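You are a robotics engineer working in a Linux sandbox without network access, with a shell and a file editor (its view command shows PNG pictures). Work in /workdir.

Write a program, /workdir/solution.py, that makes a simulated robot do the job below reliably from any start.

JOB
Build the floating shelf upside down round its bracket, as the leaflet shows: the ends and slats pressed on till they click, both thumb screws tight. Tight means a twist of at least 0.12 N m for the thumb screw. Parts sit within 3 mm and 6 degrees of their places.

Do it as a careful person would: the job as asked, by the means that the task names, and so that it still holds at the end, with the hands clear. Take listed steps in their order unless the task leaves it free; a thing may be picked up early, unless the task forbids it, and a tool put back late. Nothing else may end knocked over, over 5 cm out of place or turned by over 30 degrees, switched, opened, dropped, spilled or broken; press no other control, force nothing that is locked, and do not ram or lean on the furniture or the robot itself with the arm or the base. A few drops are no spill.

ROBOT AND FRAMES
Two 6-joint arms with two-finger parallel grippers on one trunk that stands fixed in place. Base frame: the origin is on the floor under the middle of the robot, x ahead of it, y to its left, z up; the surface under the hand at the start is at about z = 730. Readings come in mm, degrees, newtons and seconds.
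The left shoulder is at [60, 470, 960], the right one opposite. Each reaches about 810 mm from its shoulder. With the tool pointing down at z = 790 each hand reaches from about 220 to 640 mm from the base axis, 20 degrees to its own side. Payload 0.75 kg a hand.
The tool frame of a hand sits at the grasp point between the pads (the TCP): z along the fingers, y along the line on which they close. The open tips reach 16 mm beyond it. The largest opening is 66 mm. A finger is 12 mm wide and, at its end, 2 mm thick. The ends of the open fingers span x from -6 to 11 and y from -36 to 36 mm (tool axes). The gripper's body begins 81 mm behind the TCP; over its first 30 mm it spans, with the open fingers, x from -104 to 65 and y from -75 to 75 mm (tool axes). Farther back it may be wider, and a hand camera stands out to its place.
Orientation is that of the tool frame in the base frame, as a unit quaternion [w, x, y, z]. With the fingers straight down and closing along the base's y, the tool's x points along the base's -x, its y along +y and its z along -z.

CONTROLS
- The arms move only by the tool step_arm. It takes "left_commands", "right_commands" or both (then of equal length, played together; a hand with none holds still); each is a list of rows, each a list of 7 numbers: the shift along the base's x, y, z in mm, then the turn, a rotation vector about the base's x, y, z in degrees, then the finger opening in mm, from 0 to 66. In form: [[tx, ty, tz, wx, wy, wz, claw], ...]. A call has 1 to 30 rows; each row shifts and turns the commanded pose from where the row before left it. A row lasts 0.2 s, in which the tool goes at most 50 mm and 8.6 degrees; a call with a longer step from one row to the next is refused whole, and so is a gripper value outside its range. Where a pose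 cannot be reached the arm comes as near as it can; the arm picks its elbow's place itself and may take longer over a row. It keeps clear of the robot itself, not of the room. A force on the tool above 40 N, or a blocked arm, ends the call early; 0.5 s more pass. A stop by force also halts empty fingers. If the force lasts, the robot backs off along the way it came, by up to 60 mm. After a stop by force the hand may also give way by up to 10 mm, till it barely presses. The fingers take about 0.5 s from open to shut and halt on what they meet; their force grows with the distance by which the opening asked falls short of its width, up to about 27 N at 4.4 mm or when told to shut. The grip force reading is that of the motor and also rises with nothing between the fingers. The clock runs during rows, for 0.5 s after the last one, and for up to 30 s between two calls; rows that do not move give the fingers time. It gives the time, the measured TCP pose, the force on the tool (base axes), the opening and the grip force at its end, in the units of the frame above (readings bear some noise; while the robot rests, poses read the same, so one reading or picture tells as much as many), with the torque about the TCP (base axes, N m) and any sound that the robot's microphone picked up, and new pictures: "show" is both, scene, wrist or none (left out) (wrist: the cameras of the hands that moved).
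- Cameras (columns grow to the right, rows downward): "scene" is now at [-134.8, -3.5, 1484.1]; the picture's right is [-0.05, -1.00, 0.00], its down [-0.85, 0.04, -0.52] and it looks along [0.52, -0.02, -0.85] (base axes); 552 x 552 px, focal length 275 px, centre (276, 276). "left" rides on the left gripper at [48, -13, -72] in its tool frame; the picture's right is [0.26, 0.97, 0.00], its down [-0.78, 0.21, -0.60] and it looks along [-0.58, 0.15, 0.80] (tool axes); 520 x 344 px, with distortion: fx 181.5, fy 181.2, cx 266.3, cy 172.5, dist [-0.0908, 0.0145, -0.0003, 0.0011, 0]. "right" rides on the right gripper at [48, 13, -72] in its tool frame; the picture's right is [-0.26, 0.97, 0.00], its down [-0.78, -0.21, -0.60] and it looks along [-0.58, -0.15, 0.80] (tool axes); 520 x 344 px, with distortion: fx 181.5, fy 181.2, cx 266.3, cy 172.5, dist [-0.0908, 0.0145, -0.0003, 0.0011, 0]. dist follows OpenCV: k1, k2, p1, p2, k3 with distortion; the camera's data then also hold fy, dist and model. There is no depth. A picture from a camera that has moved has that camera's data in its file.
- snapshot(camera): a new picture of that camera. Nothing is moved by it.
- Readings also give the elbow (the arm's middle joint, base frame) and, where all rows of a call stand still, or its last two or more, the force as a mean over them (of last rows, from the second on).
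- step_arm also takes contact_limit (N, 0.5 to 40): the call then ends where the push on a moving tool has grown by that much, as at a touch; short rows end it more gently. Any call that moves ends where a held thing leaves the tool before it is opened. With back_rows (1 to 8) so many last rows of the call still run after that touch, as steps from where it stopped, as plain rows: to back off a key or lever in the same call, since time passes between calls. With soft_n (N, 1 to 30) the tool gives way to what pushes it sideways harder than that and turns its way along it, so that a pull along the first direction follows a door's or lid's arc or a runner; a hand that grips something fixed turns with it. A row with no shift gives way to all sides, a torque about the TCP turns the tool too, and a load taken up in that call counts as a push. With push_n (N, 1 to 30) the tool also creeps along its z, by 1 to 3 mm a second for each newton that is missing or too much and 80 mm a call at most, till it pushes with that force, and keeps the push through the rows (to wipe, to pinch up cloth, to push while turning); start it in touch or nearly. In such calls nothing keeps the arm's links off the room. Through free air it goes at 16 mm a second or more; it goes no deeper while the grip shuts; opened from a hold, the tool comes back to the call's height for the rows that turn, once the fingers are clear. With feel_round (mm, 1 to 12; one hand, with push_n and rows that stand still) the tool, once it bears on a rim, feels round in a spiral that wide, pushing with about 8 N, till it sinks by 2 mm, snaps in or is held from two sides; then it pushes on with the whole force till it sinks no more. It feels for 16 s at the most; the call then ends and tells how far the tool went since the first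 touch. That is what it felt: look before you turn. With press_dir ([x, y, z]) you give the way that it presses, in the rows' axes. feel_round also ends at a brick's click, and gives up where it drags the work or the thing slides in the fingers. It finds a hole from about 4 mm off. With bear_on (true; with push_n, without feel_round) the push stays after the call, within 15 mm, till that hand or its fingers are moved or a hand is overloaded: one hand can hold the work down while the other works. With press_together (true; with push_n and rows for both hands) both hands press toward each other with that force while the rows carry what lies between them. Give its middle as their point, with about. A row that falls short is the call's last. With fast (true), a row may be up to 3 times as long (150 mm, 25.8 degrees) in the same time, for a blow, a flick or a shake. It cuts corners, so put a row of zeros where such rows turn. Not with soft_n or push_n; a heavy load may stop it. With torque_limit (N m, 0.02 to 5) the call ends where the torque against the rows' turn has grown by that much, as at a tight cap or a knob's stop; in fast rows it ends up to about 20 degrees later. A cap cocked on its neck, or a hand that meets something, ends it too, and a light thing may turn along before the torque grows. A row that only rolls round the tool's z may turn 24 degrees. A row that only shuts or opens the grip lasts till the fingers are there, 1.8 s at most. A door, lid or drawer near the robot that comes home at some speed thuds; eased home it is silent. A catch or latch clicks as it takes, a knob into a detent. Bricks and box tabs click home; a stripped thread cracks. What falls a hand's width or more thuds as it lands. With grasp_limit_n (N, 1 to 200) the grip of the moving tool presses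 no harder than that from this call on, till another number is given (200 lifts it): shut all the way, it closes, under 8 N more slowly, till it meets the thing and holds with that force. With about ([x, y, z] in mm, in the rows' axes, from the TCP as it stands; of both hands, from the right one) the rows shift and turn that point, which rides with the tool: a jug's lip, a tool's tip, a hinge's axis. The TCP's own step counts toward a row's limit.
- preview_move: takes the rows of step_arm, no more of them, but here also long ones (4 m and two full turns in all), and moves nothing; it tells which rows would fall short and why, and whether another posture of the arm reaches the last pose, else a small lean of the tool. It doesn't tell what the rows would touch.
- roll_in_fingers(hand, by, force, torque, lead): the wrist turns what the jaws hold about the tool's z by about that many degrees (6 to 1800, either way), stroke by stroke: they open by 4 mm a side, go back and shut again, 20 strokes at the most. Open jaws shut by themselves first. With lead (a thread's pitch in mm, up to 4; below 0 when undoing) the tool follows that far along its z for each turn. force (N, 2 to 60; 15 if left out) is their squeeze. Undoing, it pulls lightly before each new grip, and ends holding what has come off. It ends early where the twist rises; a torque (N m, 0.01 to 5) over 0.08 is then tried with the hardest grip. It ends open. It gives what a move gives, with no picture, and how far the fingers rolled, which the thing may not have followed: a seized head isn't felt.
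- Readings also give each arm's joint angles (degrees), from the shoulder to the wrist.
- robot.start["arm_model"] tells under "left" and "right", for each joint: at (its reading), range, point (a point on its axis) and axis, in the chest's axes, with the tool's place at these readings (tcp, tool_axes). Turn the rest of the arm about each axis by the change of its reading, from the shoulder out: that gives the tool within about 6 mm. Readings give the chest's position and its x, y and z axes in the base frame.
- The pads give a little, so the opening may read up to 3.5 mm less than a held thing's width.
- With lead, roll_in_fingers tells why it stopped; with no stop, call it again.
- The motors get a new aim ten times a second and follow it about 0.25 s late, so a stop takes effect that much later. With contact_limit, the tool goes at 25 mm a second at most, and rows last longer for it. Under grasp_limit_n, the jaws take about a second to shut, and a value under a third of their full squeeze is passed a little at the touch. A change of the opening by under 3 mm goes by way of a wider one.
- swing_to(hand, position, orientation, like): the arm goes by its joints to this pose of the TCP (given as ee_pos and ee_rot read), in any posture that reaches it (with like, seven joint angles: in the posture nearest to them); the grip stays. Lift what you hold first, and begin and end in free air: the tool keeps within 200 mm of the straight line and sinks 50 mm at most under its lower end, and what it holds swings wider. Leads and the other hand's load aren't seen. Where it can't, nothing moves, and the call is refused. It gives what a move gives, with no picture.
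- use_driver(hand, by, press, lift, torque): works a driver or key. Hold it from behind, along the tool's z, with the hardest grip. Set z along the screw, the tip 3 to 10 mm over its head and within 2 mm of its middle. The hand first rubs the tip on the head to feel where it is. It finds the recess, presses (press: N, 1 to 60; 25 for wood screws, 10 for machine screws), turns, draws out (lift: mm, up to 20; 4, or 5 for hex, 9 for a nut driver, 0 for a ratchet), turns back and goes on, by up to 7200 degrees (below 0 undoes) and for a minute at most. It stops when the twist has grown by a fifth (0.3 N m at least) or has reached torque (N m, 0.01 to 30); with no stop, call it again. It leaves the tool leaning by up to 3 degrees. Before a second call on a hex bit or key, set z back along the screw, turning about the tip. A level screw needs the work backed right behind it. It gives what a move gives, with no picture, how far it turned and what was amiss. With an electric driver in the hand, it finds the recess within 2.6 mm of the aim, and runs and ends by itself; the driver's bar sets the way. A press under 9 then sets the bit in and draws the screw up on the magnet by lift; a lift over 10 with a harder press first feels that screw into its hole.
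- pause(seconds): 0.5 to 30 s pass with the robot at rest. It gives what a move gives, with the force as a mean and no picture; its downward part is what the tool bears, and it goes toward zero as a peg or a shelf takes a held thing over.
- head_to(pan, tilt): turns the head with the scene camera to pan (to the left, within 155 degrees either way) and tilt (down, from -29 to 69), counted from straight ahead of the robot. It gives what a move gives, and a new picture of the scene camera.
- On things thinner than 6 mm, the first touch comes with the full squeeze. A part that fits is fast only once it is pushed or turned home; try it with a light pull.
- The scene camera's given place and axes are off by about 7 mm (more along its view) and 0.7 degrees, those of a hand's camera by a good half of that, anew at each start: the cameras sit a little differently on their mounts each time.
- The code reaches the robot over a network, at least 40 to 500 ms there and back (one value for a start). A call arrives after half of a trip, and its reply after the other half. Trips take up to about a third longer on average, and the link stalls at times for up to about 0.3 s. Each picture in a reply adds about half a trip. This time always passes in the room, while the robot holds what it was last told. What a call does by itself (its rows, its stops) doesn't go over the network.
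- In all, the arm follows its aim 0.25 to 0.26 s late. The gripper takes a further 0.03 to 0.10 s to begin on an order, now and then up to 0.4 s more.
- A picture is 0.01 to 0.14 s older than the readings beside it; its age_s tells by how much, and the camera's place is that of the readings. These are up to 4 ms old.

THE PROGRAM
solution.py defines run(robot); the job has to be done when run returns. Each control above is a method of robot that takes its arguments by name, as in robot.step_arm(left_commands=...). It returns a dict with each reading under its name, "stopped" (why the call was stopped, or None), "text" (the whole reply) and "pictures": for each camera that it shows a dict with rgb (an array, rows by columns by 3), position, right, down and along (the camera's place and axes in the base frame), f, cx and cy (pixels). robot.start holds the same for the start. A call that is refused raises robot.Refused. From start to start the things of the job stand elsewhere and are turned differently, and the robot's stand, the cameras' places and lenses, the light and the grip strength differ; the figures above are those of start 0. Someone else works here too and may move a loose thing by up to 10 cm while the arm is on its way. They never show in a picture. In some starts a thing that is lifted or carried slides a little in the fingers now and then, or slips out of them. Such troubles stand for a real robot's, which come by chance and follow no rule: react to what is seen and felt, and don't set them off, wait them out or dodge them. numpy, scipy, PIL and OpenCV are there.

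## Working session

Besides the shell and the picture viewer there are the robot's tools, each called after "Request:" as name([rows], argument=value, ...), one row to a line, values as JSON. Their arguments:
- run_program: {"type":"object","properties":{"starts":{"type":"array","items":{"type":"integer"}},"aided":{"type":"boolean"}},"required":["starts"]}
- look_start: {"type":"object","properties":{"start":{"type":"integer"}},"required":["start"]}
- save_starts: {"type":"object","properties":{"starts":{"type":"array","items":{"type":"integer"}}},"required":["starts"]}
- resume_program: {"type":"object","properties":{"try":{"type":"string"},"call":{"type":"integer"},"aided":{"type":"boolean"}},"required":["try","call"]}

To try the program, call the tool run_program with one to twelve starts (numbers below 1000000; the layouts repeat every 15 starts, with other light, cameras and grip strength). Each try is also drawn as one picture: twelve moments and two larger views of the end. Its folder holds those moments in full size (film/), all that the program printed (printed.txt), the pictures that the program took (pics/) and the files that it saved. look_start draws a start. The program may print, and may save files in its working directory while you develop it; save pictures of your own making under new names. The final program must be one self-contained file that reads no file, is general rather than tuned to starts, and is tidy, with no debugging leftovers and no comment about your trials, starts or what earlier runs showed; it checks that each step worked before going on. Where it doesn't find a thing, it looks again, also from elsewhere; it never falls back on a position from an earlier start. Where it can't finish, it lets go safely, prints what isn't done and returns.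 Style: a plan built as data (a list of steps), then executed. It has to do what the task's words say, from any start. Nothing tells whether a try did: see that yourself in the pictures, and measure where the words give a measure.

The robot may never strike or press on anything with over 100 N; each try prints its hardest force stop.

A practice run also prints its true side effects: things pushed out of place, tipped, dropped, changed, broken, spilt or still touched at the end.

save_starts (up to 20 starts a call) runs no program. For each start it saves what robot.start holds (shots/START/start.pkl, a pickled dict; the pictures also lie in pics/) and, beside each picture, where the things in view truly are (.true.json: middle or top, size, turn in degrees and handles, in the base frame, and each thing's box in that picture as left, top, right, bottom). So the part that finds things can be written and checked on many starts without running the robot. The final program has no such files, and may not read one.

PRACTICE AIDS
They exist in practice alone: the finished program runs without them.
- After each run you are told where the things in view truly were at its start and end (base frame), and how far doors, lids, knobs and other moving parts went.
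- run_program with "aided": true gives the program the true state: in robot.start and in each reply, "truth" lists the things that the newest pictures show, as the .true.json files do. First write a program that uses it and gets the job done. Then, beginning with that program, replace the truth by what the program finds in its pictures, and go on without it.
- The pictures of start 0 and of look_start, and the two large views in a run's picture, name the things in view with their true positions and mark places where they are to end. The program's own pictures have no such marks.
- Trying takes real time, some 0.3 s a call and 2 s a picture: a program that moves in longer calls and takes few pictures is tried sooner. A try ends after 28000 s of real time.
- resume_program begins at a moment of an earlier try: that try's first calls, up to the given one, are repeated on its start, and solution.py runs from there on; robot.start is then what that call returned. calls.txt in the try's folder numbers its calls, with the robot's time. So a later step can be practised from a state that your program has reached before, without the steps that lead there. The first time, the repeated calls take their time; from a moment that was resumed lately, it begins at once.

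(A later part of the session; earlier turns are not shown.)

```bash
cd /workdir && cat src/j_handling.py src/k_seating.py dev/hooks.py dev/common.py dev/build.py dev/det.py dev/x22.py
```

```text
# ---------------------------------------------------------------- taking, carrying and leaving parts


def outward(arm, place):
    """The level direction from an arm's shoulder to a pose. Joints have the least play that way."""
    return unit((place[:3, 3] - shoulder(arm.hand)) * (1, 1, 0))


def load(arm, force, point):
    """The force and torque at the tool that make a force at some point."""
    return np.r_[force, np.cross(point - arm.pose[:3, 3], force)]


def tool_for(arm, place):
    return place @ inverse(arm.held.link.value)


def pick(bench, arm, part, grasp):
    """Shuts the fingers on a part, after a look from the side and two on the way down."""
    apart = [] if part is bench.panel else [part]
    look_from(bench, arm, part.middle, not_along(part.length))
    bench.look(arm, {part: part.level_spread(3, 3)})
    away = Z - 0.2 * outward(arm, part.pose)
    travel(bench, arm, moved(part.pose @ grasp.pose, 65 * away), 12)
    bench.look(arm)
    arm.opening = opening_for(bench, part.pose @ grasp.pose, grasp.width, *apart)[0]
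    arm.glide(moved(part.pose @ grasp.pose, 30 * Z + 2 * away), rest=1)
    bench.look(arm)
    target = part.pose @ grasp.pose
    for height in (18, 6, 0):
        arm.glide(moved(target, height * Z), 5)
    arm.go(target, grasp.within, 4, tries=6)
    arm.grip(0)
    if abs(arm.width + 1.2 - grasp.width) > 2.5:
        let_go(bench, arm)
        raise Trouble(f"the fingers missed the {part.name}")
    part.put(part.pose, arm)
    arm.held, part.grasp = part, grasp
    part.square_to_pads()


def let_go(bench, arm, on=None):
    """Opens the fingers and draws them off."""
    part, arm.held = arm.held, None
    if part:
        part.put(part.pose, on)
    arm.grip(opening_for(bench, arm.pose, arm.width + 1.2, part)[0])
    arm.glide(moved(arm.pose, 45 * Z), 6)


def lift(bench, arm):
    arm.glide(moved(arm.pose, 60 * Z), 8, rest=1)
    bench.look(arm)


def put_down(bench, arm, place):
    """Sets the held part down lightly, and looks where it has come to stand."""
    part, away = arm.held, Z - 0.15 * outward(arm, place)
    travel(bench, arm, tool_for(arm, moved(place, 50 * away)), 12)
    for height in (25, 10, 3):
        bench.look(arm)
        arm.glide(tool_for(arm, moved(place, height * away)), 5)
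    for _ in range(3):
        height = part.pose[2, 3] - place[2, 3]
        arm.through([tool_for(arm, moved(place, height * Z))] * 2, push=load(arm, -2 * Z, part.pose[:3, 3]))
        if part.pose[2, 3] - place[2, 3] > height - 0.8:
            break
    rest = shift(*part.pose[:2, 3], place[2, 3]) @ turn(Z, heading(part.pose))
    let_go(bench, arm)
    part.put(rest)
    arm.grip(FULL_OPENING)
    bench.look(arm, {part: part.level_spread(1.5, 1.5)})


def drag(bench, target):
    """Slides the panel over the board to a pose."""
    panel = bench.panel
    for _ in range(4):
        miss = gap(target, panel.pose)
        if norm(miss[:2]) < 9 and abs(miss[5]) < 4:
            return
        _, arm, grasp = choose_grasp(Stop(bench, panel, panel.pose), Stop(bench, panel, target, lift=80))
        if arm is None:
            break
        pick(bench, arm, panel, grasp)
        start, goal = panel.pose, target @ inverse(panel.link.value)
        goal[2, 3] = arm.pose[2, 3]
        arm.glide(goal, 5, rest=2)
        arm.glide(moved(goal, (goal - arm.pose)[:3, 3] * (0.7, 0.7, 0)), 2, rest=2)
        rest = shift(*panel.pose[:2, 3], start[2, 3]) @ turn(Z, heading(panel.pose))
        let_go(bench, arm)
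        panel.put(rest)
        arm.grip(FULL_OPENING)
        bench.look(arm, {panel: panel.level_spread(4, 2)})
    raise Trouble("the panel could not be brought within reach")


def best_spot(bench, part, keep_out, onward=()):
    """The cheapest way (cost, arm, grasp, pose) to a free spot from which one of some stops is reached."""
    here, options = Stop(bench, part, part.pose), []
    spots = free_spots(bench, part, keep_out)
    extra = np.array([grasp.cost for grasp in GRASPS[part.shape]])
    for k in np.random.default_rng(0).permutation(len(spots))[:1500]:
        cost, place = spots[k]
        stop = Stop(bench, part, place)
        cost += norm(place[:3, 3] - part.pose[:3, 3]) / 300
        legs = (here.costs + stop.costs + extra).min(), min(((stop.costs + goal.costs + extra).min()
                                                             for goal in onward), default=0)
        options.append((cost + sum(legs), cost, stop))
    best = (np.inf, None, None, None)
    for least, cost, stop in sorted(options, key=lambda option: option[0])[:60]:
        if least >= best[0] - 0.5:
            break
        first, arm, grasp = choose_grasp(here, stop, limit=best[0] - cost)
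        cost += first + min((choose_grasp(stop, goal, limit=best[0] - cost)[0] for goal in onward), default=0)
        if cost < best[0]:
            best = (cost, arm, grasp, stop.place)
    return best
# ---------------------------------------------------------------- seating parts on the panel


class Seating:
    """Moves a held part near its seat.

    Offsets are in the seat's axes, with x and y counted away from the arm's shoulder. Dips are the
    angles by which the far end and the far side of the part hang low.
    """

    def __init__(self, bench, arm, seat):
        self.bench, self.arm, self.part, self.seat, self.clicks = bench, arm, arm.held, seat, arm.clicks
        way = outward(arm, self.place) @ self.place[:3, :3]
        self.signs, self.out = np.where(way < -1e-3, -1, 1), abs(way)
        self.signs[2] = 1
        self.side = np.cross(Z, self.out)

    @property
    def place(self):
        return self.bench.panel.pose @ self.seat

    @property
    def offset(self):
        return gap(self.place, self.part.pose)[:3] * self.signs

    @property
    def clicked(self):
        return self.arm.clicks > self.clicks

    def tool(self, offset, dips=(0, 0), yaw=0.0):
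        angles = -self.signs[1] * dips[1], self.signs[0] * dips[0], yaw
        return tool_for(self.arm, self.place @ twist(np.r_[self.signs * offset, angles]))

    def hover(self, offset, dips=(0, 0), above=32):
        """Comes down to an offset, with looks on the way."""
        slope = Z - 0.2 * self.out
        travel(self.bench, self.arm, self.tool(offset + above * slope, dips), 12)
        self.bench.check_panel(self.arm)
        for height in (16, 7):
            self.arm.glide(self.tool(offset + height * slope, dips), 4)
            self.bench.look(self.arm)
        self.arm.glide(self.tool(offset, dips), 4)
        say('hover', offset, self.offset)

    def bear(self, spots, force, dips=(0, 0)):
        """Passes over some spots while bearing down. Tells how far the part sank."""
        height = self.offset[2]
        self.arm.through([self.tool(np.r_[spot[:2], height], dips) for spot in spots],
                         push=load(self.arm, -force * Z, self.part.pose[:3, 3]))
        say(' bear', spots[-1][:2], force, gap(self.place, self.part.pose) * np.r_[self.signs, 1, 1, 1], tru(self.arm, self.part.name[:4]))
        return height - self.offset[2]

    def sweep(self, rim, dips, way, dither, back=2.2):
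        """Creeps along a way with a low corner bearing on the rim, and levels the part as it sinks in."""
        along, share, sunk = -back, 1.0, self.bear([-back * way] * 3, 3, dips)
        for _ in range(20):
            inside = self.offset[2] < rim - 2.2
            share = max(0.0, share - 0.34 * inside)
            step = 0.8 * (sunk < 1 or share > 0)
            spots = [(along + step * k / 6) * way + np.sin(k * np.pi / 3) * dither for k in range(1, 7)]
            along, sunk = along + step, self.bear(spots, 3 + 1.5 * inside, np.multiply(dips, share))
            if self.clicked or along > 5 or (share == 0 and sunk < 1 and self.offset[2] < 2.5):
                break

    def leave(self):
        """Takes the load off, lets go and tells whether the part is seen to sit in its seat."""
        self.bear([self.offset] * 2, 1)
        let_go(self.bench, self.arm, self.bench.panel)
        self.arm.grip(FULL_OPENING)
        return is_seated(self.bench, self.arm, self.part, self.seat)


def is_seated(bench, arm, part, seat):
    """Whether the part is seen in its seat with neither end raised."""
    part.put(bench.panel.pose @ seat, bench.panel)
    bench.check_panel(arm)
    view = bench.look(arm, {part: (0.8, 0.4, 2, 0.3, 100 / part.shape.high[0], 0.3)})
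    misses = carry(part.link.value, part.shape.corners) - carry(seat, part.shape.corners)
    say('FINAL', part.name, gap(seat, part.link.value), 'high', misses[:, 2].max(), agreement([view], part))
    if agreement([view], part)[0] > 0.5 and (misses[:, 2].max() < 1.8 or part.shape is not RIB):
        part.link.value = seat
        return True
    part.put(part.pose)
    return False


def lowest(part, dips):
    """How far a part's low corner hangs under the middle of its foot."""
    return np.radians(dips) @ part.shape.high[:2]


def seat_rib(job):
    rim = 5 + lowest(job.part, (3, 3))
    job.hover((rim + 3) * Z - 2.8 * job.out, (3, 3))
    job.sweep(rim, (3, 3), job.out, 2.5 * job.side)
    job.bear([job.offset + 1.0 * X] * 3, 5)
    return job.leave()


def seat_end(job):
    rim = 6 + lowest(job.part, (1, 2))
    job.hover((rim + 3) * Z - 2.8 * job.out, (1, 2), 40)
    job.sweep(rim, (1, 2), job.out, 2.5 * job.side)
    job.bear([job.offset] * 3, 8)
    return job.leave() or job.clicked


def seat_spar(job):
    """Pecks till the spar's notches take the ribs, then slides it along them into theirs.

    It is never slid lengthwise while it bears on the ribs, for that would roll them over.
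    """
    job.hover(np.array([0, -5, 35.0]))
    for tried, x in enumerate(np.resize([0, 0.7, -0.7, 0, 1.4, -1.4, 0.4, 2.1, -2.1], 27)):
        if tried:
            job.arm.glide(job.tool((x, -5, 42)), 4)
            if tried % 3 == 0:
                job.bench.check_panel(job.arm)
            job.arm.glide(job.tool((x, -5, 35)), 3)
        stalls = 0
        while stalls < 2 and job.offset[2] > 25:
            stalls += job.bear([(x, -5)] * 2, 2.5 + stalls) < 1
        if job.offset[2] <= 25:
            break
    else:
        raise Trouble("the spar's notches did not take the ribs")
    for _ in range(8):
        if job.offset[2] < 15.5 or job.bear([(0, -4.5)] * 2, 4, (0, 2)) < 1:
            break
    job.sweep(14, (0, 2), Y, 0.8 * Y, 3.5)
    job.bear([(0, job.offset[1])] * 3, 6)
    return job.leave()
import pickle,os,time,traceback
np.set_printoptions(precision=2,suppress=True,linewidth=220)
START=int(os.getcwd().split('start')[-1]) if 'start' in os.getcwd() else 0
LOG=open('dev.txt','w',buffering=1) if 'start' in os.getcwd() else None
STATE={'t':0,'n':0,'calls':0}
def say(*a): print('[%d c%d]'%(STATE['t'],STATE['calls']),*[('%.2f'%x if isinstance(x,(float,np.floating)) else re.sub(r'(?<=\[) +|(?<= ) +| +(?=\])','',str(x))) for x in a],file=LOG)
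def _draw(view,s=1.5):
    im=cv2.resize(np.ascontiguousarray(view.rgb[...,::-1]),None,fx=s,fy=s,interpolation=cv2.INTER_CUBIC)
    for m in gather([view],None,2,4):
        hit=(m.strength*np.exp(-.5*(m.offsets/.9)**4)).max(1)
        for p,h in zip(m.pixels,hit): cv2.circle(im,tuple(np.int32(((p+.5)*s-.5)*16)),12,(0,255,0) if h>.3 else (255,0,255),-1,cv2.LINE_AA,4)
    return np.ascontiguousarray(im[::-1,::-1]) if view.rgb.shape[0]!=view.rgb.shape[1] else im
_look=Bench.look
def _hook_look(self,arm,sought=None,*a,**k):
    t=time.process_time(); before=arm.pose; old={p:p.link.value for p in self.bodies}; v=_look(self,arm,sought,*a,**k); t=time.process_time()-t
    STATE['n']+=1; n=STATE['n']; im=_draw(v); cv2.putText(im,'%d t%d %s'%(n,STATE['t'],arm.hand),(4,14),0,.5,(0,255,255),1); cv2.imwrite('v%03d.jpg'%n,im)
    txt=' '.join('%s:%.2f/%d%s'%(p.name,*agreement([v],p),str(gap(old[p],p.link.value).round(1))+_terr(p)) for p in dict.fromkeys([*(sought or {}),*([arm.held] if arm.held else [])]) if p in old)
    say('  look',n,arm.hand[0],'%.1fs'%t,gap(before,arm.pose).round(1),'P%.2f/%d B%.2f/%d'%(*agreement([v],self.panel),*agreement([v],self.board)),txt)
    pickle.dump(dict(rgb=v.rgb,focal=v.focal,centre=v.centre,dist=v.dist,tool=arm.pose,mount=arm.mount.value,width=arm.width,hand=arm.hand,truth=STATE.get('truth'),old=[old.get(p) for p in self.parts],board=self.board.pose,stocked=self.board.shape is STOCKED,joints=arm.joints,errors=arm.errors,parts=[(p.name,p.pose,'arm' if isinstance(p.on,Arm) else p.on and 'panel') for p in self.parts]),open('v%03d.pkl'%n,'wb'))
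    return v
Bench.look=_hook_look
CL=[]; _call=Arm.call
def _hook_call(self,control,**o):
    q=self.joints; r=_call(self,control,**o); CL.append((self.hand,control,o,q,self.joints,self.aim,self.wound,self.held and self.held.name,r['stopped'],r.get(self.hand+'_force'))); len(CL)%50 or pickle.dump(CL,open('cl.pkl','wb')); STATE['t']=r['t']; STATE['calls']+=1
    extra=[l for l in r['text'].split('\n') if not any(l.startswith(k) for k in ('t:','left_','right_','left j','right j','chest','head pan','truth'))]
    if extra or r['stopped']: say('  >>',control,r['stopped'],' | '.join(extra)[:600])
    return r
Arm.call=_hook_call
_view=Bench.view
class _Tap:
    def __init__(s,r): s.r=r
    def snapshot(s,**k): x=s.r.snapshot(**k); STATE['truth']=x.get('truth') or []; return x
def _hook_view(self,arm):
    STATE['calls']+=1; r=self.robot; self.robot=_Tap(r)
    try: return _view(self,arm)
    finally: self.robot=r
def _terr(p):
    T=[x for x in STATE.get('truth',[]) if dict(slat='plain',end='end piece').get(p.name,p.name) in x['name'] and p.name!='board']
    if not T: return ''
    x=min(T,key=lambda x:norm(p.middle-x['centre'])); tilt=np.degrees(np.arccos(np.clip(p.pose[2,2],-1,1)))
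    return ' E%s t%.1f/%d'%(str((p.middle-x['centre']).round(1)),tilt,x['tilt'])
Bench.view=_hook_view
def from_truth(bench,th):
    for x in th:
        c=x['centre']; n=x['name']; z=x['foot_top_z'][0]; at=lambda a,z=z: shift(c[0],c[1],z)@turn(Z,x['yaw']+a)
        if 'board' in n: bench.board=Body(BOARD,[Link(at(90,739))]); continue
        for key,name,shape,a in (('rib','rib',RIB,90),('spar','spar',SPAR,0),('end piece','end',END,90),('drilled','drilled',DRILLED,0),('plain slat','slat',SLAT,0),('panel','panel',PANEL,90),('bracket','bracket',BRACKET,90),('screw','screw',SCREW,0)):
            if key in n and not x['tilt']: bench.parts.append(Part(name,shape,at(a)))
    bench.panel=[p for p in bench.parts if p.name=='panel'][0]

def tru(arm,*keys):
    return ' '.join('%s(%d,%d,%d)y%dt%d'%(k[0],*x['centre'],x['yaw'],x['tilt']) for k in keys for x in arm.reply.get('truth') or [] if k in x['name'])
def rel(bench,part,seat): return gap(bench.panel.pose@seat,part.pose)
def setup(robot):
    bench=Bench(robot); from_truth(bench,robot.start['truth']); bx,by=bench.board.pose[:2,3]
    for arm in bench.arms: park(bench,arm)
    for arm in bench.arms:
        s=SIDES[arm.hand]; first=True
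        for x,y,yaw,p in ((bx-90,by+200*s,-20*s,0),(bx-30,by+130*s,-50*s,20),(bx-60,by+200*s,-100*s,10)):
            T=shift(x,y,890)@turn(Z,yaw)@turn(Y,-p)@DOWN
            while not np.isfinite(strain(arm,T)): T=moved(T,(-10,10*s,0))
            travel(bench,arm,T,10)
            if first: bench.calibrate_camera(arm); first=False
            bench.look(arm)
        park(bench,arm)
    return bench
def save(bench,name):
    st=dict(calls=STATE['calls'],n=STATE['n'],board=bench.board.pose,parts=[(p.name,p.link.value,p.on and (p.on.hand if isinstance(p.on,Arm) else 'panel'),p.grasp and GRASPS[p.shape].index(p.grasp),p.grasp and vars(p.grasp)) for p in bench.parts],
        arms={a.hand:{k:getattr(a,k) for k in ('errors','doubt','aim','wound','opening','joints','command')}|dict(mount=a.mount.value) for a in bench.arms})
    pickle.dump(st,open('state_%s.pkl'%name,'wb')); say('SAVED',name,'call',STATE['calls'])
def restore(robot,path):
    st=pickle.load(open(path,'rb')); robot.start['pictures'].update({h:robot.snapshot(camera=h)['pictures'][h] for h in SIDES}); bench=Bench(robot); bench.board=Body(BOARD,[Link(st['board'])])
    SH=dict(rib=RIB,spar=SPAR,end=END,drilled=DRILLED,slat=SLAT,panel=PANEL,bracket=BRACKET,screw=SCREW)
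    for a in bench.arms:
        d=st['arms'][a.hand]; a.mount.value=d.pop('mount'); vars(a).update(d); a.read(robot.start)
        if 'command' not in d: a.start_afresh()
    bench.parts=[Part(n,SH[n],v) for n,v,*_ in st['parts']]; bench.panel=[p for p in bench.parts if p.name=='panel'][0]
    for p,(_,_,on,_,g) in zip(bench.parts,st['parts']):
        p.on=on and getattr(bench,on)
        if on in SIDES: p.on.held=p; p.grasp=Grasp(g['pose'],g['width'],g['cost'],g['droop'],g['within'])
    STATE['calls']=st['calls']+2; STATE['n']=st['n']; return bench
import glob,sys
# build.py [upto-letter] [extra files]: concatenates src into solution.py
up=sys.argv[1] if len(sys.argv)>1 else 'z'
t=''.join(open(f).read().rstrip('\n')+'\n\n\n' for f in sorted(glob.glob('/workdir/src/*.py')) if f.split('/')[-1][0]<=up)+''.join(open(f).read().rstrip('\n')+'\n\n\n' for f in sys.argv[2:])
open('/workdir/solution.py','w').write(t.rstrip('\n')+'\n'); compile(t,'solution.py','exec'); print(t.count('\n'),'lines')
exec(open('/workdir/dev/lib.py').read())
V='-v' in sys.argv
def NOTE(*a):
    if V: print('   ',*[np.round(x,2) if not isinstance(x,str) else x for x in a])
for run in [r for a in sys.argv[1:] if a[0]!='-' for r in sorted(glob.glob(f'runs/03[678]_start{a}'))]:
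    views=[load_view(f) for f in sorted(glob.glob(run+'/v0*.pkl'))]
    th=truths([v.d for v in views]); bench=Bench.__new__(Bench); last=views[-1]
    bench.board=Part('board',BOARD,last.d['board']); bench.panel=last.parts[0]; bench.parts=[bench.panel]
    bx,by=bench.board.pose[:2,3]; t=time.process_time()
    find_parts(bench,views,(bx-250,bx+260,by-440,by+470))
    tb=[x for x in th if 'board' in x['name']][0]; G=shift(*tb['centre'][:2],739)@turn(Z,tb['yaw']+90)@inverse(bench.board.pose)
    out=[]
    for x in th:
        nm=[n for n in KIT if n in x['name']]
        if not nm: continue
        c=[p for p in bench.parts if p.name==nm[0]]
        p=min(c,key=lambda p:norm(carry(G,p.middle)-x['centre']),default=None)
        if p is None: out.append('%s MISSING'%nm[0]); continue
        e=norm(carry(G,p.middle)-x['centre']); tilt=np.degrees(np.arccos(p.pose[2,2].clip(-1,1)))
        bad=e>4.5 or abs(tilt-x['tilt'])>8
        out.append(('%s%.2f'%(nm[0][0],p.score))+(' [BAD e%.0f t%.0f/%d %s]'%(e,tilt,x['tilt'],x['centre']) if bad else ('/t%.0f:%d'%(tilt,x['tilt']) if x['tilt'] or tilt>3 else '')))
    print(run[9:],'%.0fs'%(time.process_time()-t),*out,flush=True)
def run(robot):
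  try:
    bench=Bench(robot)
    for arm in bench.arms: park(bench,arm); arm.pin_command()
    v=find_board(bench); say('scene',bench.board.pose[:3,3],heading(bench.board.pose),bench.panel.pose[:3,3],agreement([v],bench.panel))
    calibrate(bench)
    points=carry(bench.board.pose,STATIONS)
    for arm in bench.arms[::-1]: overview(bench,arm,points[points[:,1]*SIDES[arm.hand]>0])
    for arm in bench.arms: say(arm.errors)
  except Exception: say(traceback.format_exc())
```

```bash
cd /workdir && cat dev/x13.py dev/x14.py dev/x15.py dev/x19.py dev/x21.py dev/lib.py
```

```text
def fetch(bench,name,seat,keep_out=[],lift_=0):
    panel=bench.panel; seats=[seat@turn(Z,a) for a in ((0,) if name=='bracket' else (0,180))]
    for _ in range(3):
        parts=[p for p in bench.parts if p.name==name and p.on is None]; goals=[Stop(bench,parts[0],panel.pose@s,1,lift_) for s in seats]
        stray=[p for p in parts if norm(p.pose[:3,3]-goals[0].place[:3,3])<15]
        if stray: parts=stray; goals=[Stop(bench,parts[0],panel.pose@s,1,lift_) for s in seats]
        cost,arm,grasp,part,s=min([(*choose_grasp(Stop(bench,p,p.pose),g),p,s) for p in parts for g,s in zip(goals,seats)],key=lambda o:o[0])
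        if arm:
            say('PICK',name,cost,arm.hand,gap(np.eye(4),grasp.pose)); pick(bench,arm,part,grasp); lift(bench,arm); return arm,s
        t=time.process_time(); cost,arm,grasp,place,part=min([(*best_spot(bench,p,keep_out,goals),p) for p in parts],key=lambda o:o[0]); say('VIA',name,cost,arm and arm.hand,place[:3,3],heading(place),time.process_time()-t)
        pick(bench,arm,part,grasp); lift(bench,arm); put_down(bench,arm,place)
def fit_part(bench,name,seat,how,lift_=0):
    for _ in range(3):
        arm,s=fetch(bench,name,seat,lift_=lift_)
        if how(Seating(bench,arm,s)): return
    raise Trouble(name)
def first_stage(robot):
    bench=setup(robot); panel=bench.panel
    target=bench.board.pose@shift(16,{50:-25,-50:20,-100:35,-150:-35}.get(round(bench.board.pose[1,3]),0),0)
    lane=[Body(Shape([(-60,60,-170,170,0,40)]),[Link(between(panel.pose,target,k))]) for k in (0,.5,1)]
    for part in bench.parts:
        if part.name in('rib','end','screw','spar') and min(b.shape.clearance(carry(inverse(b.pose)@part.pose,part.shape.points)).min() for b in lane)<4:
            cost,arm,grasp,place=best_spot(bench,part,lane); say('CLEAR',part.name,cost,arm and arm.hand,place[:3,3],heading(place))
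            pick(bench,arm,part,grasp); lift(bench,arm); put_down(bench,arm,place)
    drag(bench,target); say('dragged',gap(target,panel.pose)); save(bench,'drag')
    for y in GROOVES: fit_part(bench,'rib',shift(-4,y,5),seat_rib)
    save(bench,'ribs')
    fit_part(bench,'spar',shift(-4,0,10)@turn(Z,90),seat_spar); save(bench,'spar')
    for y in DOWELS: fit_part(bench,'end',shift(-4,y,10),seat_end)
    for a in bench.arms: park(bench,a)
    save(bench,'ends'); return bench
def seat_bracket(job):
    arm,bench=job.arm,job.bench; job.signs=np.ones(3); part=job.part
    def tip(): return carry(inverse(job.place)@part.pose,[(50,-110,16),(50,110,16)])-[(50,-110,16),(50,110,16)]
    def st(tag): say(tag,*tip(),'pitch %.1f'%gap(job.place,part.pose)[4],tru(arm,'bracket','spar','panel'),arm.reply[arm.hand+'_force'])
    x0=-51.5; pitch=2.5
    def at(x,y,z,p): return tool_for(arm,job.place@shift(x+50,y,z+16)@turn(Y,p)@shift(-50,0,-16))
    travel(bench,arm,at(x0-14,0,25,pitch),8); bench.check_panel(arm); st('above')
    for n in range(6):
        y=(0,1,-1,0,2,-2)[n]
        arm.glide(at(x0-9,y,8,pitch),4); bench.check_panel(arm); arm.glide(at(x0-4,y,3,pitch),3); bench.look(arm); st('near')
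        for k in range(7):
            x=x0+min(k,3)*1.0-.5; z=2.5-k*.8
            arm.through([at(x,y+d,z,pitch) for d in (.7,-.7,0)],push=np.zeros(6)); st(' feel %.1f %.1f'%(x,z))
        arm.glide(at(x0+8,y,-1,pitch),1.5,push=np.zeros(6)); st('in?')
        before=bench.panel.pose; bench.check_panel(arm); say('panel moved',gap(before,bench.panel.pose),*tip())
        if tip()[:,0].min()>x0+4: break
    for x in (-30,-20,-10,-3,1):
        arm.glide(at(x,0,-(x-x0)*.03,pitch),2); st('slide'); bench.check_panel(arm)
    job.bear([job.offset+(1,0,0)]*3,2); st('down')
    let_go(bench,arm,bench.panel); arm.grip(66); r=is_seated(bench,arm,part,job.seat); st('done'); part.put(job.place,bench.panel); return True
def run(robot):
  try:
    bench=first_stage(robot)
    fit_part(bench,'bracket',shift(-8.5,0,10.3),seat_bracket)
    for a in bench.arms: park(bench,a)
    save(bench,'bracket')
  except Exception: say(traceback.format_exc())
def press(bench,point,forces=(5,9,14)):
    tools=np.array([shift(*point)@turn(Z,a)@turn(Y,p)@DOWN@shift(-3.5,0,-16.3) for a in range(0,360,15) for p in (0,10,-10,20,-20)])
    costs=np.array([strain(arm,tools)+(1+tools[:,2,2])*30 for arm in bench.arms]); side,k=np.unravel_index(costs.argmin(),costs.shape); arm=bench.arms[side]; tool=tools[k]
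    park(bench,arm.other); arm.opening=FULL_OPENING; travel(bench,arm,moved(tool,40*Z),8); before=bench.panel.pose; bench.check_panel(arm); tool=bench.panel.pose@inverse(before)@tool
    arm.grip(0); arm.glide(moved(tool,3*Z),4); clicks=arm.clicks
    for f in forces:
        at=moved(tool,Z*(arm.pose-tool)[2,3]); arm.through([at]*3,push=load(arm,-f*Z,tool[:3,3]-16*Z)); say('press',f,(arm.pose-tool)[:3,3],tru(arm,'slat'),arm.reply[arm.hand+'_force'])
        if arm.clicks>clicks: break
    arm.through([arm.pose]*2); arm.glide(moved(arm.pose,45*Z),6); arm.grip(FULL_OPENING); bench.check_panel(arm)
    return arm.clicks>clicks
def seat_slat(job):
    arm,bench,part=job.arm,job.bench,job.part; dips=(0,-3.5); key='plain' if part.name=='slat' else 'drilled'
    job.hover(np.array([0,-.5,8.]),dips,40)
    def st(): say('   ',tru(arm,key,'panel'))
    job.bear([(0,0)]*3,2.5,dips); st()
    for r in (.8,1.4,2.0,1.0):
        job.bear([(r*np.cos(a),r*np.sin(a)) for a in np.arange(1,9)*np.pi/4],3,dips); st()
        if job.clicked: break
    bench.look(arm); job.leave(); st()
    for y in (150,-150):
        say('CLICK',press(bench,carry(bench.panel.pose,(job.seat[0,3],y,48))))
    part.put(job.place,bench.panel); return True
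def seat_screw(job):
    arm,bench,part=job.arm,job.bench,job.part
    job.hover(np.array([0,0,6.])-1*job.out,(0,0),40)
    job.bear([-job.out]*3,2)
    for r in (.7,1.2,1.7,2.2,2.7,1.5):
        if job.offset[2]<-2: break
        job.bear([(r*np.cos(a),r*np.sin(a)) for a in np.arange(1,9)*np.pi/4],2.5)
    job.bear([job.offset]*3,4); job.bear([job.offset]*3,4); bench.look(arm); job.bear([job.offset]*2,1)
    z=job.offset[2]; let_go(bench,arm,bench.panel); part.put(job.place@shift(0,0,z),bench.panel); arm.grip(66); bench.look(arm,{part:(1,1,2,3,3,0)}); say('stands',gap(job.place,part.pose),tru(arm,'screw'))
    z=job.offset[2]; part.put(job.place@shift(0,0,z),bench.panel)
    tools=np.array([part.pose@shift(0,0,37.8)@turn(Z,a)@DOWN for a in range(0,360,15)])
    costs=np.array([strain(a,tools)+abs(a.joints_for(tools)[:,5])/100 for a in bench.arms]); costs[np.isnan(costs)]=np.inf; side,k=np.unravel_index(costs.argmin(),costs.shape); arm=bench.arms[side]
    rel_=inverse(part.pose)@tools[k]; park(bench,arm.other); travel(bench,arm,moved(part.pose@rel_,40*Z),8); bench.check_panel(arm); arm.opening=36
    arm.glide(moved(part.pose@rel_,15*Z),5); bench.look(arm); arm.go(part.pose@rel_,1.2,4,tries=6); say('at',gap(part.pose@rel_,arm.pose)); save(bench,'turn%d'%STATE['n'])
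    for n in range(5):
        r=arm.call('roll_in_fingers',hand=arm.hand,by=720,force=15,torque=0.2,lead=1.0); arm.aim=arm.joints; arm.opening=arm.width
        say('rolled',gap(part.pose,arm.pose)[:3],arm.width,arm.joints); bench.look(arm); say(tru(arm,'screw','panel'),[ (x['centre'],x['yaw']) for x in STATE['truth'] if 'screw' in x['name']])
    arm.grip(40); arm.glide(moved(arm.pose,45*Z),6); return True
def short_stage(robot):
    bench=setup(robot); panel=bench.panel
    target=bench.board.pose@shift(16,{50:-25,-50:20,-100:35,-150:-35}.get(round(bench.board.pose[1,3]),0),0)
    drag(bench,target); say('dragged',gap(target,panel.pose))
    for y in DOWELS: fit_part(bench,'end',shift(-4,y,10),seat_end)
    save(bench,'ends'); return bench
def run(robot):
  try:
    bench=short_stage(robot)
    for name,x in (('slat',24),('drilled',-32)): fit_part(bench,name,shift(x,0,42)@turn(Z,90),seat_slat,7)
    save(bench,'slats')
    for y in ARMS[::-1]: fit_part(bench,'screw',shift(-32,y,48),seat_screw)
  except Exception: say(traceback.format_exc())
def seat_screw(job):
    arm,bench,part=job.arm,job.bench,job.part
    def st(tag): say(tag,gap(job.place,arm.pose)[:3],'j6 %.0f w%.1f g%.1f'%(arm.joints[5],arm.width,arm.squeeze),tru(arm,'screw','panel'),arm.reply['left_force'],arm.reply['left_ft_torque'])
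    def insert():
        job.hover(np.array([0,0,3.]),(0,0),40)
        for r in (0,.7,1.2,1.7,2.2,2.7,1.5):
            job.bear([(r*np.cos(a),r*np.sin(a)) for a in np.arange(1,7)*np.pi/3],1.5)
            if job.offset[2]<-2: break
        for z in (-8,-13,-16): arm.glide(job.tool((0,0,z)),1.5); st('down')
        job.bear([(0,0)]*2,1); st('rest')
        z=job.offset[2]; let_go(bench,arm,bench.panel); part.put(job.place@shift(0,0,-14),bench.panel); arm.grip(66); bench.check_panel(arm); bench.look(arm,{part:(.2,.2,4,.3,.3,0)}); say('stands',gap(job.place,part.pose),tru(arm,'screw'))
        part.put(job.place@shift(0,0,-14),bench.panel)
    def tool(j6):
        q=arm.joints_for(job.place@shift(0,0,depth[0]+38)@DOWN); q[5]=j6; return arm.true_pose(q)
    depth=[-14]
    def centre():
        bench.check_panel(arm); bench.look(arm,{part:(0,0,1,0,0,0)}); depth[0]=gap(job.place,part.pose)[2]; T=tool(arm.joints[5]); say('depth',depth[0])
        if arm.miss(T,0)>2.2: arm.go(T,1.5,3,lever=0,tries=4); arm.relax()
        st('centred')
    insert()
    arm.opening=66; travel(bench,arm,moved(tool(-160),30*Z),8); bench.check_panel(arm); arm.opening=42; arm.glide(moved(tool(-160),8*Z),4)
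    def tz(): return arm.reply['left_ft_torque'][2]
    def tryit(f,*a,**k):
        try: f(*a,**k); return True
        except Trouble as e: return False
    for n in range(8):
        centre()
        if depth[0]<-18.3: break
        arm.grip(0,grasp_limit_n=14)
        ok=tryit(arm.roll_to,160,torque_limit=.1)
        st('own')
        arm.grip(42); arm.roll_to(-160)
        if not ok and depth[0]<-17: break
    centre(); say('EXP A')
    arm.grip(0,grasp_limit_n=22); st('grip')
    while arm.aim[5]<150:
        arm.send([np.r_[arm.aim[:5],arm.aim[5]+8]],rest=2); st(' step')
        if abs(tz())>.2 or arm.width<18: break
    arm.send([],rest=4); st('hold')
    say('EXP B'); j=arm.aim[5]
    for k in range(4): arm.send([np.r_[arm.aim[:5],arm.aim[5]-3]],rest=2); st(' back')
    arm.roll_to(max(j-70,-170),10); st('undone'); arm.grip(42); arm.roll_to(-160); centre(); arm.grip(0); st('grip')
    tryit(arm.roll_to,0,5,torque_limit=.15); st('limit'); arm.send([],rest=4); st('hold')
    arm.grip(42); arm.roll_to(0); centre(); arm.grip(0); arm.roll_to(-70,10); st('undone'); arm.grip(42,grasp_limit_n=200); arm.roll_to(-160); centre()
    say('EXP C')
    arm.call('roll_in_fingers',hand=arm.hand,by=200,force=12,torque=0.18,lead=1.0); arm.start_afresh(); arm.opening=42; st('rif'); arm.grip(42); arm.roll_to(-100); centre()
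    say('EXP D'); arm.grip(0)
    for k in range(16): arm.send([np.r_[arm.aim[:5],arm.aim[5]+3]],rest=2); st(' step')
    arm.grip(42,grasp_limit_n=200); return True
def run(robot):
  try:
    bench=restore(robot,'/workdir/runs/025_start12/state_turn76.pkl'); arm=bench.left
    bench.parts.remove([p for p in bench.parts if p.name=='screw' and p.on][0])
    arm.grip(66); arm.glide(moved(arm.pose,50*Z))
    say(arm.joints); arm.pin_command(); say(arm.joints,gap(arm.command,forward('left',arm.joints)))
    bench.check_panel(arm); bench.check_panel(arm)
    arm.opening=30; travel(bench,arm,shift(484,115,850)@turn(Z,0)@turn(Y,-10)@DOWN); arm.grip(12)
    arm.glide(moved(arm.pose,(0,0,809-arm.pose[2,3])),4); arm.glide(moved(arm.pose,(20,-80,0)),4); arm.glide(moved(arm.pose,(-20,30,50))); arm.grip(66); bench.check_panel(arm); say(tru(arm,'screw','panel'))
    fit_part(bench,'screw',shift(-32,110,48),seat_screw)
  except Exception: say(traceback.format_exc())
def run(robot):
  try:
    bench=restore(robot,'/workdir/runs/025_start12/state_turn76.pkl'); arm=bench.left
    screws=[p for p in bench.parts if p.name=='screw']; part=screws[0]; bench.parts.remove(screws[1])
    from_t=[x for x in robot.snapshot(camera='left')['truth'] if 'panel' in x['name']][0]
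    bench.panel.put(shift(from_t['centre'][0]-1,from_t['centre'][1],739)@turn(Z,from_t['yaw']+90))
    seat=shift(-32,110,48); part.put(bench.panel.pose@seat@shift(0,0,-19.7),bench.panel)
    arm.start_afresh(); arm.opening=42; arm.glide(moved(arm.pose,40*Z)); arm.pin_command(); arm.grip(66); bench.check_panel(arm); bench.check_panel(arm); arm.grip(42)
    def st(tag): say(tag,gap(bench.panel.pose@seat,arm.pose)[:3].round(1),'j6 %.1f/%.1f w%.1f g%.1f'%(arm.joints[5],arm.aim[5],arm.width,arm.squeeze),' '.join('%s(%d,%d,%d)y%d'%(x['name'][0],*x['centre'],x['yaw']) for x in arm.reply['truth'] if ('screw' in x['name'] and x['tilt']<20) or 'panel' in x['name']),'tz',arm.reply['left_ft_torque'][2])
    def tool(j6):
        q=arm.joints_for(bench.panel.pose@seat@shift(0,0,-19.7+37.5)@DOWN); q[5]=j6; return arm.true_pose(q)
    def centre(dx=1.5,dz=0):
        bench.check_panel(arm); T=tool(arm.joints[5])@shift(-dx,0,dz)
        if arm.miss(T,0)>1.0: arm.go(T,1.0,3,lever=0,tries=7); arm.relax()
        st('centred')
    def tz(): return arm.reply['left_ft_torque'][2]
    def tryit(f,*a,**k):
        try: f(*a,**k); return True
        except Trouble as e: return False
    def step(d): arm.send([np.r_[arm.aim[:5],arm.aim[5]+d]],rest=2); st(' step')
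    arm.roll_to(-100); arm.glide(moved(tool(-100),8*Z),4)
    for dx,dz in ((3.5,.5),(1,.5),(5.5,.5),(3.5,-3),(3.5,1.5)):
        say('--',dx,dz)
        for limit in (.13,.17,.21,.26):
            if limit==.13 or arm.joints[5]>-60: arm.grip(42); arm.roll_to(-100); centre(dx,dz)
            else: arm.grip(36)
            arm.grip(0,grasp_limit_n=200); j=arm.joints[5]; t0=tz()
            ok=tryit(arm.roll_to,arm.aim[5]+18,2,torque_limit=limit); st(' limit %.2f %s turned %.1f t0 %.2f'%(limit,'no stop' if ok else 'STOP',arm.joints[5]-j,t0))
            if ok: break
    arm.grip(42); arm.roll_to(-100); centre(3,.5)
    arm.call('roll_in_fingers',hand=arm.hand,by=30,force=27,torque=0.15,lead=1.0); st('rif')
  except Exception: say(traceback.format_exc())
import glob,pickle,sys,time,os
for _f in sorted(glob.glob('/workdir/src/*.py')): exec(compile(open(_f).read(),_f,'exec'))
np.set_printoptions(precision=2,suppress=True,linewidth=190)
def camT(pic):
    u,_,v=np.linalg.svd(np.stack([pic['right'],pic['down'],pic['along']],1)); return pose(u@v,pic['position'])
def readT(st,h):
    q=st[h+'_ee_rot']; return pose(Rotation.from_quat([*q[1:],q[0]]).as_matrix(),st[h+'_ee_pos'])
def draw(view,bodies=None,s=1.2,rot=True,text='',gamma=1):
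    im=cv2.resize(np.ascontiguousarray(view.rgb[...,::-1]),None,fx=s,fy=s,interpolation=cv2.INTER_CUBIC)
    if gamma!=1: im=(255*(im/255.)**gamma).astype(np.uint8)
    for m in gather([view],bodies,2,3 if s>1.5 else 4):
        hit=(m.strength*np.exp(-.5*(m.offsets/.9)**4)).max(1)
        for p,h in zip(m.pixels,hit): cv2.circle(im,tuple(np.int32(((p+.5)*s-.5)*16)),12,(0,255,0) if h>.3 else (255,0,255),-1,cv2.LINE_AA,4)
    if rot and view.rgb.shape[0]!=view.rgb.shape[1]: im=np.ascontiguousarray(im[::-1,::-1])
    cv2.putText(im,str(text),(4,14),0,.5,(0,255,255),1)
    return im
def sheet(ims,cols,name='/workdir/pics/a.png'):
    h=max(i.shape[0] for i in ims); w=max(i.shape[1] for i in ims)
    W=np.zeros((h*((len(ims)+cols-1)//cols),w*cols,3),np.uint8)
    for k,i in enumerate(ims): W[k//cols*h:k//cols*h+i.shape[0],k%cols*w:k%cols*w+i.shape[1]]=i
    cv2.imwrite(name,W)
def survey(s): return [e for e in pickle.load(open(glob.glob(f'/workdir/runs/00[67]_start{s}/log.pkl')[0],'rb')) if 'pic' in e]
def truths(L):
    th={}
    for e in L:
        for x in e['truth'] or []: th[(x['name'],tuple(x['centre']))]=x
    return list(th.values())
def true_bodies(th):
    B=[]
    for x in th:
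        c=x['centre']; n=x['name']; z=x['foot_top_z'][0]; k=None
        if x['tilt']: continue
        if 'rib' in n: k='RIB',shift(c[0],c[1],z)@turn(Z,x['yaw']+90)
        if 'spar' in n: k='SPAR',shift(c[0],c[1],z)@turn(Z,x['yaw'])
        if 'end piece' in n: k='END',shift(c[0],c[1],z)@turn(Z,x['yaw']+90)
        if 'slat' in n: k=('DRILLED' if 'drill' in n and 'DRILLED' in globals() else 'SLAT'),shift(c[0],c[1],z)@turn(Z,x['yaw'])
        if 'panel' in n: k='PANEL',shift(c[0],c[1],z)@turn(Z,x['yaw']+90)
        if 'board' in n: k='BOARD',shift(c[0],c[1],739)@turn(Z,x['yaw']+90)
        if 'bracket' in n and 'BRACKET' in globals(): k='BRACKET',shift(c[0],c[1],z)@turn(Z,x['yaw']+90)
        if 'screw' in n and 'SCREW' in globals(): k='SCREW',shift(c[0],c[1],z)
        if k: b=Body(globals()[k[0]],[Link(k[1])]); b.name=k[0]; B.append(b)
    return B
MOUNTS=pickle.load(open('/workdir/dev/mounts.pkl','rb'))
def hand_view(e,s,B,mount=None):
    h=e['cam']; t=Link(readT(e['state'],h)); w=e['state'][h+'_gripper_width']
    v=View(e['pic'],[t,mount or Link(MOUNTS[s,h])],B+[Body(FINGER,[t,Link(finger_pose(sd,w))],1.0) for sd in (-1,1)]); v.tool=t; v.read=t.value; v.h=h; v.q=np.delete(e['state'][h+'_joint angles'],2); return v
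def ortho(v,T,ur,vr,s=4,grid=10,gamma=1,text=''):
    U,W=np.meshgrid(np.arange(ur[0],ur[1],1/s),np.arange(vr[1],vr[0],-1/s)); P=carry(inverse(v.pose)@T,np.stack([U,W,0*U],-1))
    uv=v.project(P).astype(np.float32); uv[P[...,2]<10]=-9
    im=cv2.remap(np.ascontiguousarray(v.rgb[...,::-1]),uv,None,cv2.INTER_CUBIC); im=(255*(im/255.)**gamma).astype(np.uint8)
    for u in range(int(np.ceil(ur[0]/grid))*grid,int(ur[1]),grid):
        x=int(round((u-ur[0])*s)); im[::3,x]=(255,0,0) ; 
        if u%(2*grid)==0: cv2.putText(im,str(u),(x+1,im.shape[0]-3),0,.35,(0,0,255))
    for w in range(int(np.ceil(vr[0]/grid))*grid+0,int(vr[1]),grid):
        y=min(int(round((vr[1]-w)*s)),im.shape[0]-1); im[y,::3]=(255,0,0)
        if w%(2*grid)==0: cv2.putText(im,str(w),(1,y-1),0,.35,(0,0,255))
    cv2.putText(im,str(text),(30,12),0,.45,(0,255,255))
    return im
def plot(series,w=400,h=260,title='',xr=None,yr=None,lines=True):
    im=np.full((h,w,3),255,np.uint8); X_=np.concatenate([s[0] for s in series]); Y_=np.concatenate([s[1] for s in series])
    x0,x1=xr or (X_.min(),X_.max()+1e-9); y0,y1=yr or (Y_.min(),Y_.max()+1e-9)
    f=lambda x,y:(int(40+(x-x0)/(x1-x0)*(w-50)),int(h-20-(y-y0)/(y1-y0)*(h-40)))
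    for v in np.linspace(y0,y1,5): cv2.line(im,f(x0,v),f(x1,v),(220,220,220)); cv2.putText(im,'%.2f'%v,(0,f(x0,v)[1]+3),0,.35,(0,0,0))
    for v in np.linspace(x0,x1,5): cv2.putText(im,'%.1f'%v,(f(v,y0)[0]-15,h-5),0,.35,(0,0,0))
    for k,s in enumerate(series):
        c=[(255,0,0),(0,0,255),(0,160,0),(200,0,200),(0,160,200),(100,100,100),(200,160,0),(0,0,0)][k%8]; P=[f(x,y) for x,y in zip(*s)]
        for a,b in zip(P,P[1:]):
            if lines: cv2.line(im,a,b,c,1,cv2.LINE_AA)
        for a in P: cv2.circle(im,a,2,c,-1)
    cv2.putText(im,title,(45,12),0,.45,(0,0,0)); return im
SHAPES=dict(rib=RIB,spar=SPAR,end=END,drilled=DRILLED,slat=SLAT,panel=PANEL,bracket=BRACKET,screw=SCREW)
def load_view(f):
    d=pickle.load(open(f,'rb')); tool=Link(d['tool']); parts=[]
    class A: link=tool
    for n,P,on in d['parts']:
        p=Part(n,SHAPES[n.split()[0]],P); parts.append(p)
        if on=='arm': p.put(P,A)
    fingers=[Body(FINGER,[tool,Link(finger_pose(s,d['width']))],1.0) for s in (-1,1)]
    v=View(dict(rgb=d['rgb'],f=d['focal'][0],fy=d['focal'][1],cx=d['centre'][0]+.5,cy=d['centre'][1]+.5,dist=d['dist']),[tool,Link(d['mount'])],[Part('board',STOCKED if d.get('stocked') else BOARD,d['board'])]+parts,fingers)
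    v.tool=tool; v.parts=parts; v.held=next((p for p in parts if p.on),None); v.fingers=fingers; v.d=d
    return v
def zoom(v,box,s=4,bodies=None,text=''):
    im=draw(v,bodies,s=s,rot=False)[box[1]*s:box[3]*s,box[0]*s:box[2]*s]; im=np.ascontiguousarray(im[::-1,::-1]); cv2.putText(im,str(text),(4,14),0,.5,(0,255,255),1); return im
```

```bash
cd /workdir && export OMP_NUM_THREADS=1 OPENBLAS_NUM_THREADS=1 && ls -d runs/03[678]*; (timeout 560 python dev/det.py 4 106 107 108 114 > /tmp/d1.txt 2>&1 &  timeout 560 python dev/det.py 8 115 116 118 119 > /tmp/d2.txt 2>&1; wait); cat /tmp/d1.txt /tmp/d2.txt
```

```text
runs/036_start4
runs/036_start8
runs/037_start106
runs/037_start107
runs/037_start108
runs/037_start110
runs/037_start112
runs/037_start114
runs/037_start115
runs/037_start116
runs/037_start118
runs/037_start119
start4 28s r0.67 r0.72 r0.62 s0.87/t86:90 b0.67 e0.77 e0.77 p0.87 d0.85 t0.71/t7:0 t0.51 [BAD e3 t10/0 [656.0, 243.0, 745.0]]
start106 29s r0.68 r0.77 r0.72/t3:0 s0.70 b0.62 e0.84/t3:0 e0.70 p0.71 d0.70 t0.63 [BAD e1 t17/0 [414.0, 232.0, 754.0]] t0.60/t6:0
start107 29s r0.77 r0.79 r0.77 s0.74 b0.66 e0.77 e0.73 p0.77 d0.77 t0.71 t0.71 [BAD e235 t3/0 [619.0, 295.0, 758.0]]
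start108 28s r0.60 r0.64 r0.65 s0.68 b0.58 e0.69 e0.73 p0.69 d0.76 t0.67/t4:0 t0.63/t38:42
start114 25s r0.72 r0.74 r0.56 s0.70 b0.65 e0.82 e0.69 p0.80 d0.75 t0.58/t6:0 t0.58 [BAD e57 t6/0 [604.0, 126.0, 745.0]]
start8 30s r0.66 r0.69 r0.73 s0.71 b0.70 e0.71 e0.74 p0.75 d0.74 t0.74 t0.74 [BAD e317 t0/6 [639.0, 179.0, 758.0]]
start115 25s r0.75 r0.66 r0.77 s0.68 b0.73/t6:5 e0.65 e0.64 p0.81 d0.81 t0.71 [BAD e430 t5/180 [696.0, 369.0, 745.0]] t0.71/t5:0
start116 28s r0.65 r0.68 r0.51 s0.70 [BAD e215 t1/0 [425.0, 115.0, 755.0]] bracket MISSING e0.55 e0.58 p0.75 d0.72/t3:0 t0.52 [BAD e622 t100/180 [649.0, 252.0, 745.0]] t0.52 [BAD e556 t100/0 [569.0, 195.0, 758.0]]
start118 28s r0.67 [BAD e102 t2/0 [304.0, 120.0, 757.0]] r0.67 r0.66 s0.57 b0.67 e0.56 e0.56 [BAD e84 t0/0 [547.0, 207.0, 758.0]] p0.77 d0.80 t0.56 [BAD e1 t9/0 [605.0, 148.0, 754.0]] t0.54/t5:0
start119 25s r0.71 r0.75/t92:90 r0.70 s0.69 [BAD e216 t2/0 [425.0, 165.0, 755.0]] b0.68 e0.70 e0.72 p0.75 [BAD e90 t4/0 [425.0, -388.0, 754.0]] d0.51 [BAD e90 t0/0 [425.0, -298.0, 754.0]] t0.60 [BAD e7 t28/11 [554.0, 210.0, 757.0]] t0.68/t5:0
```

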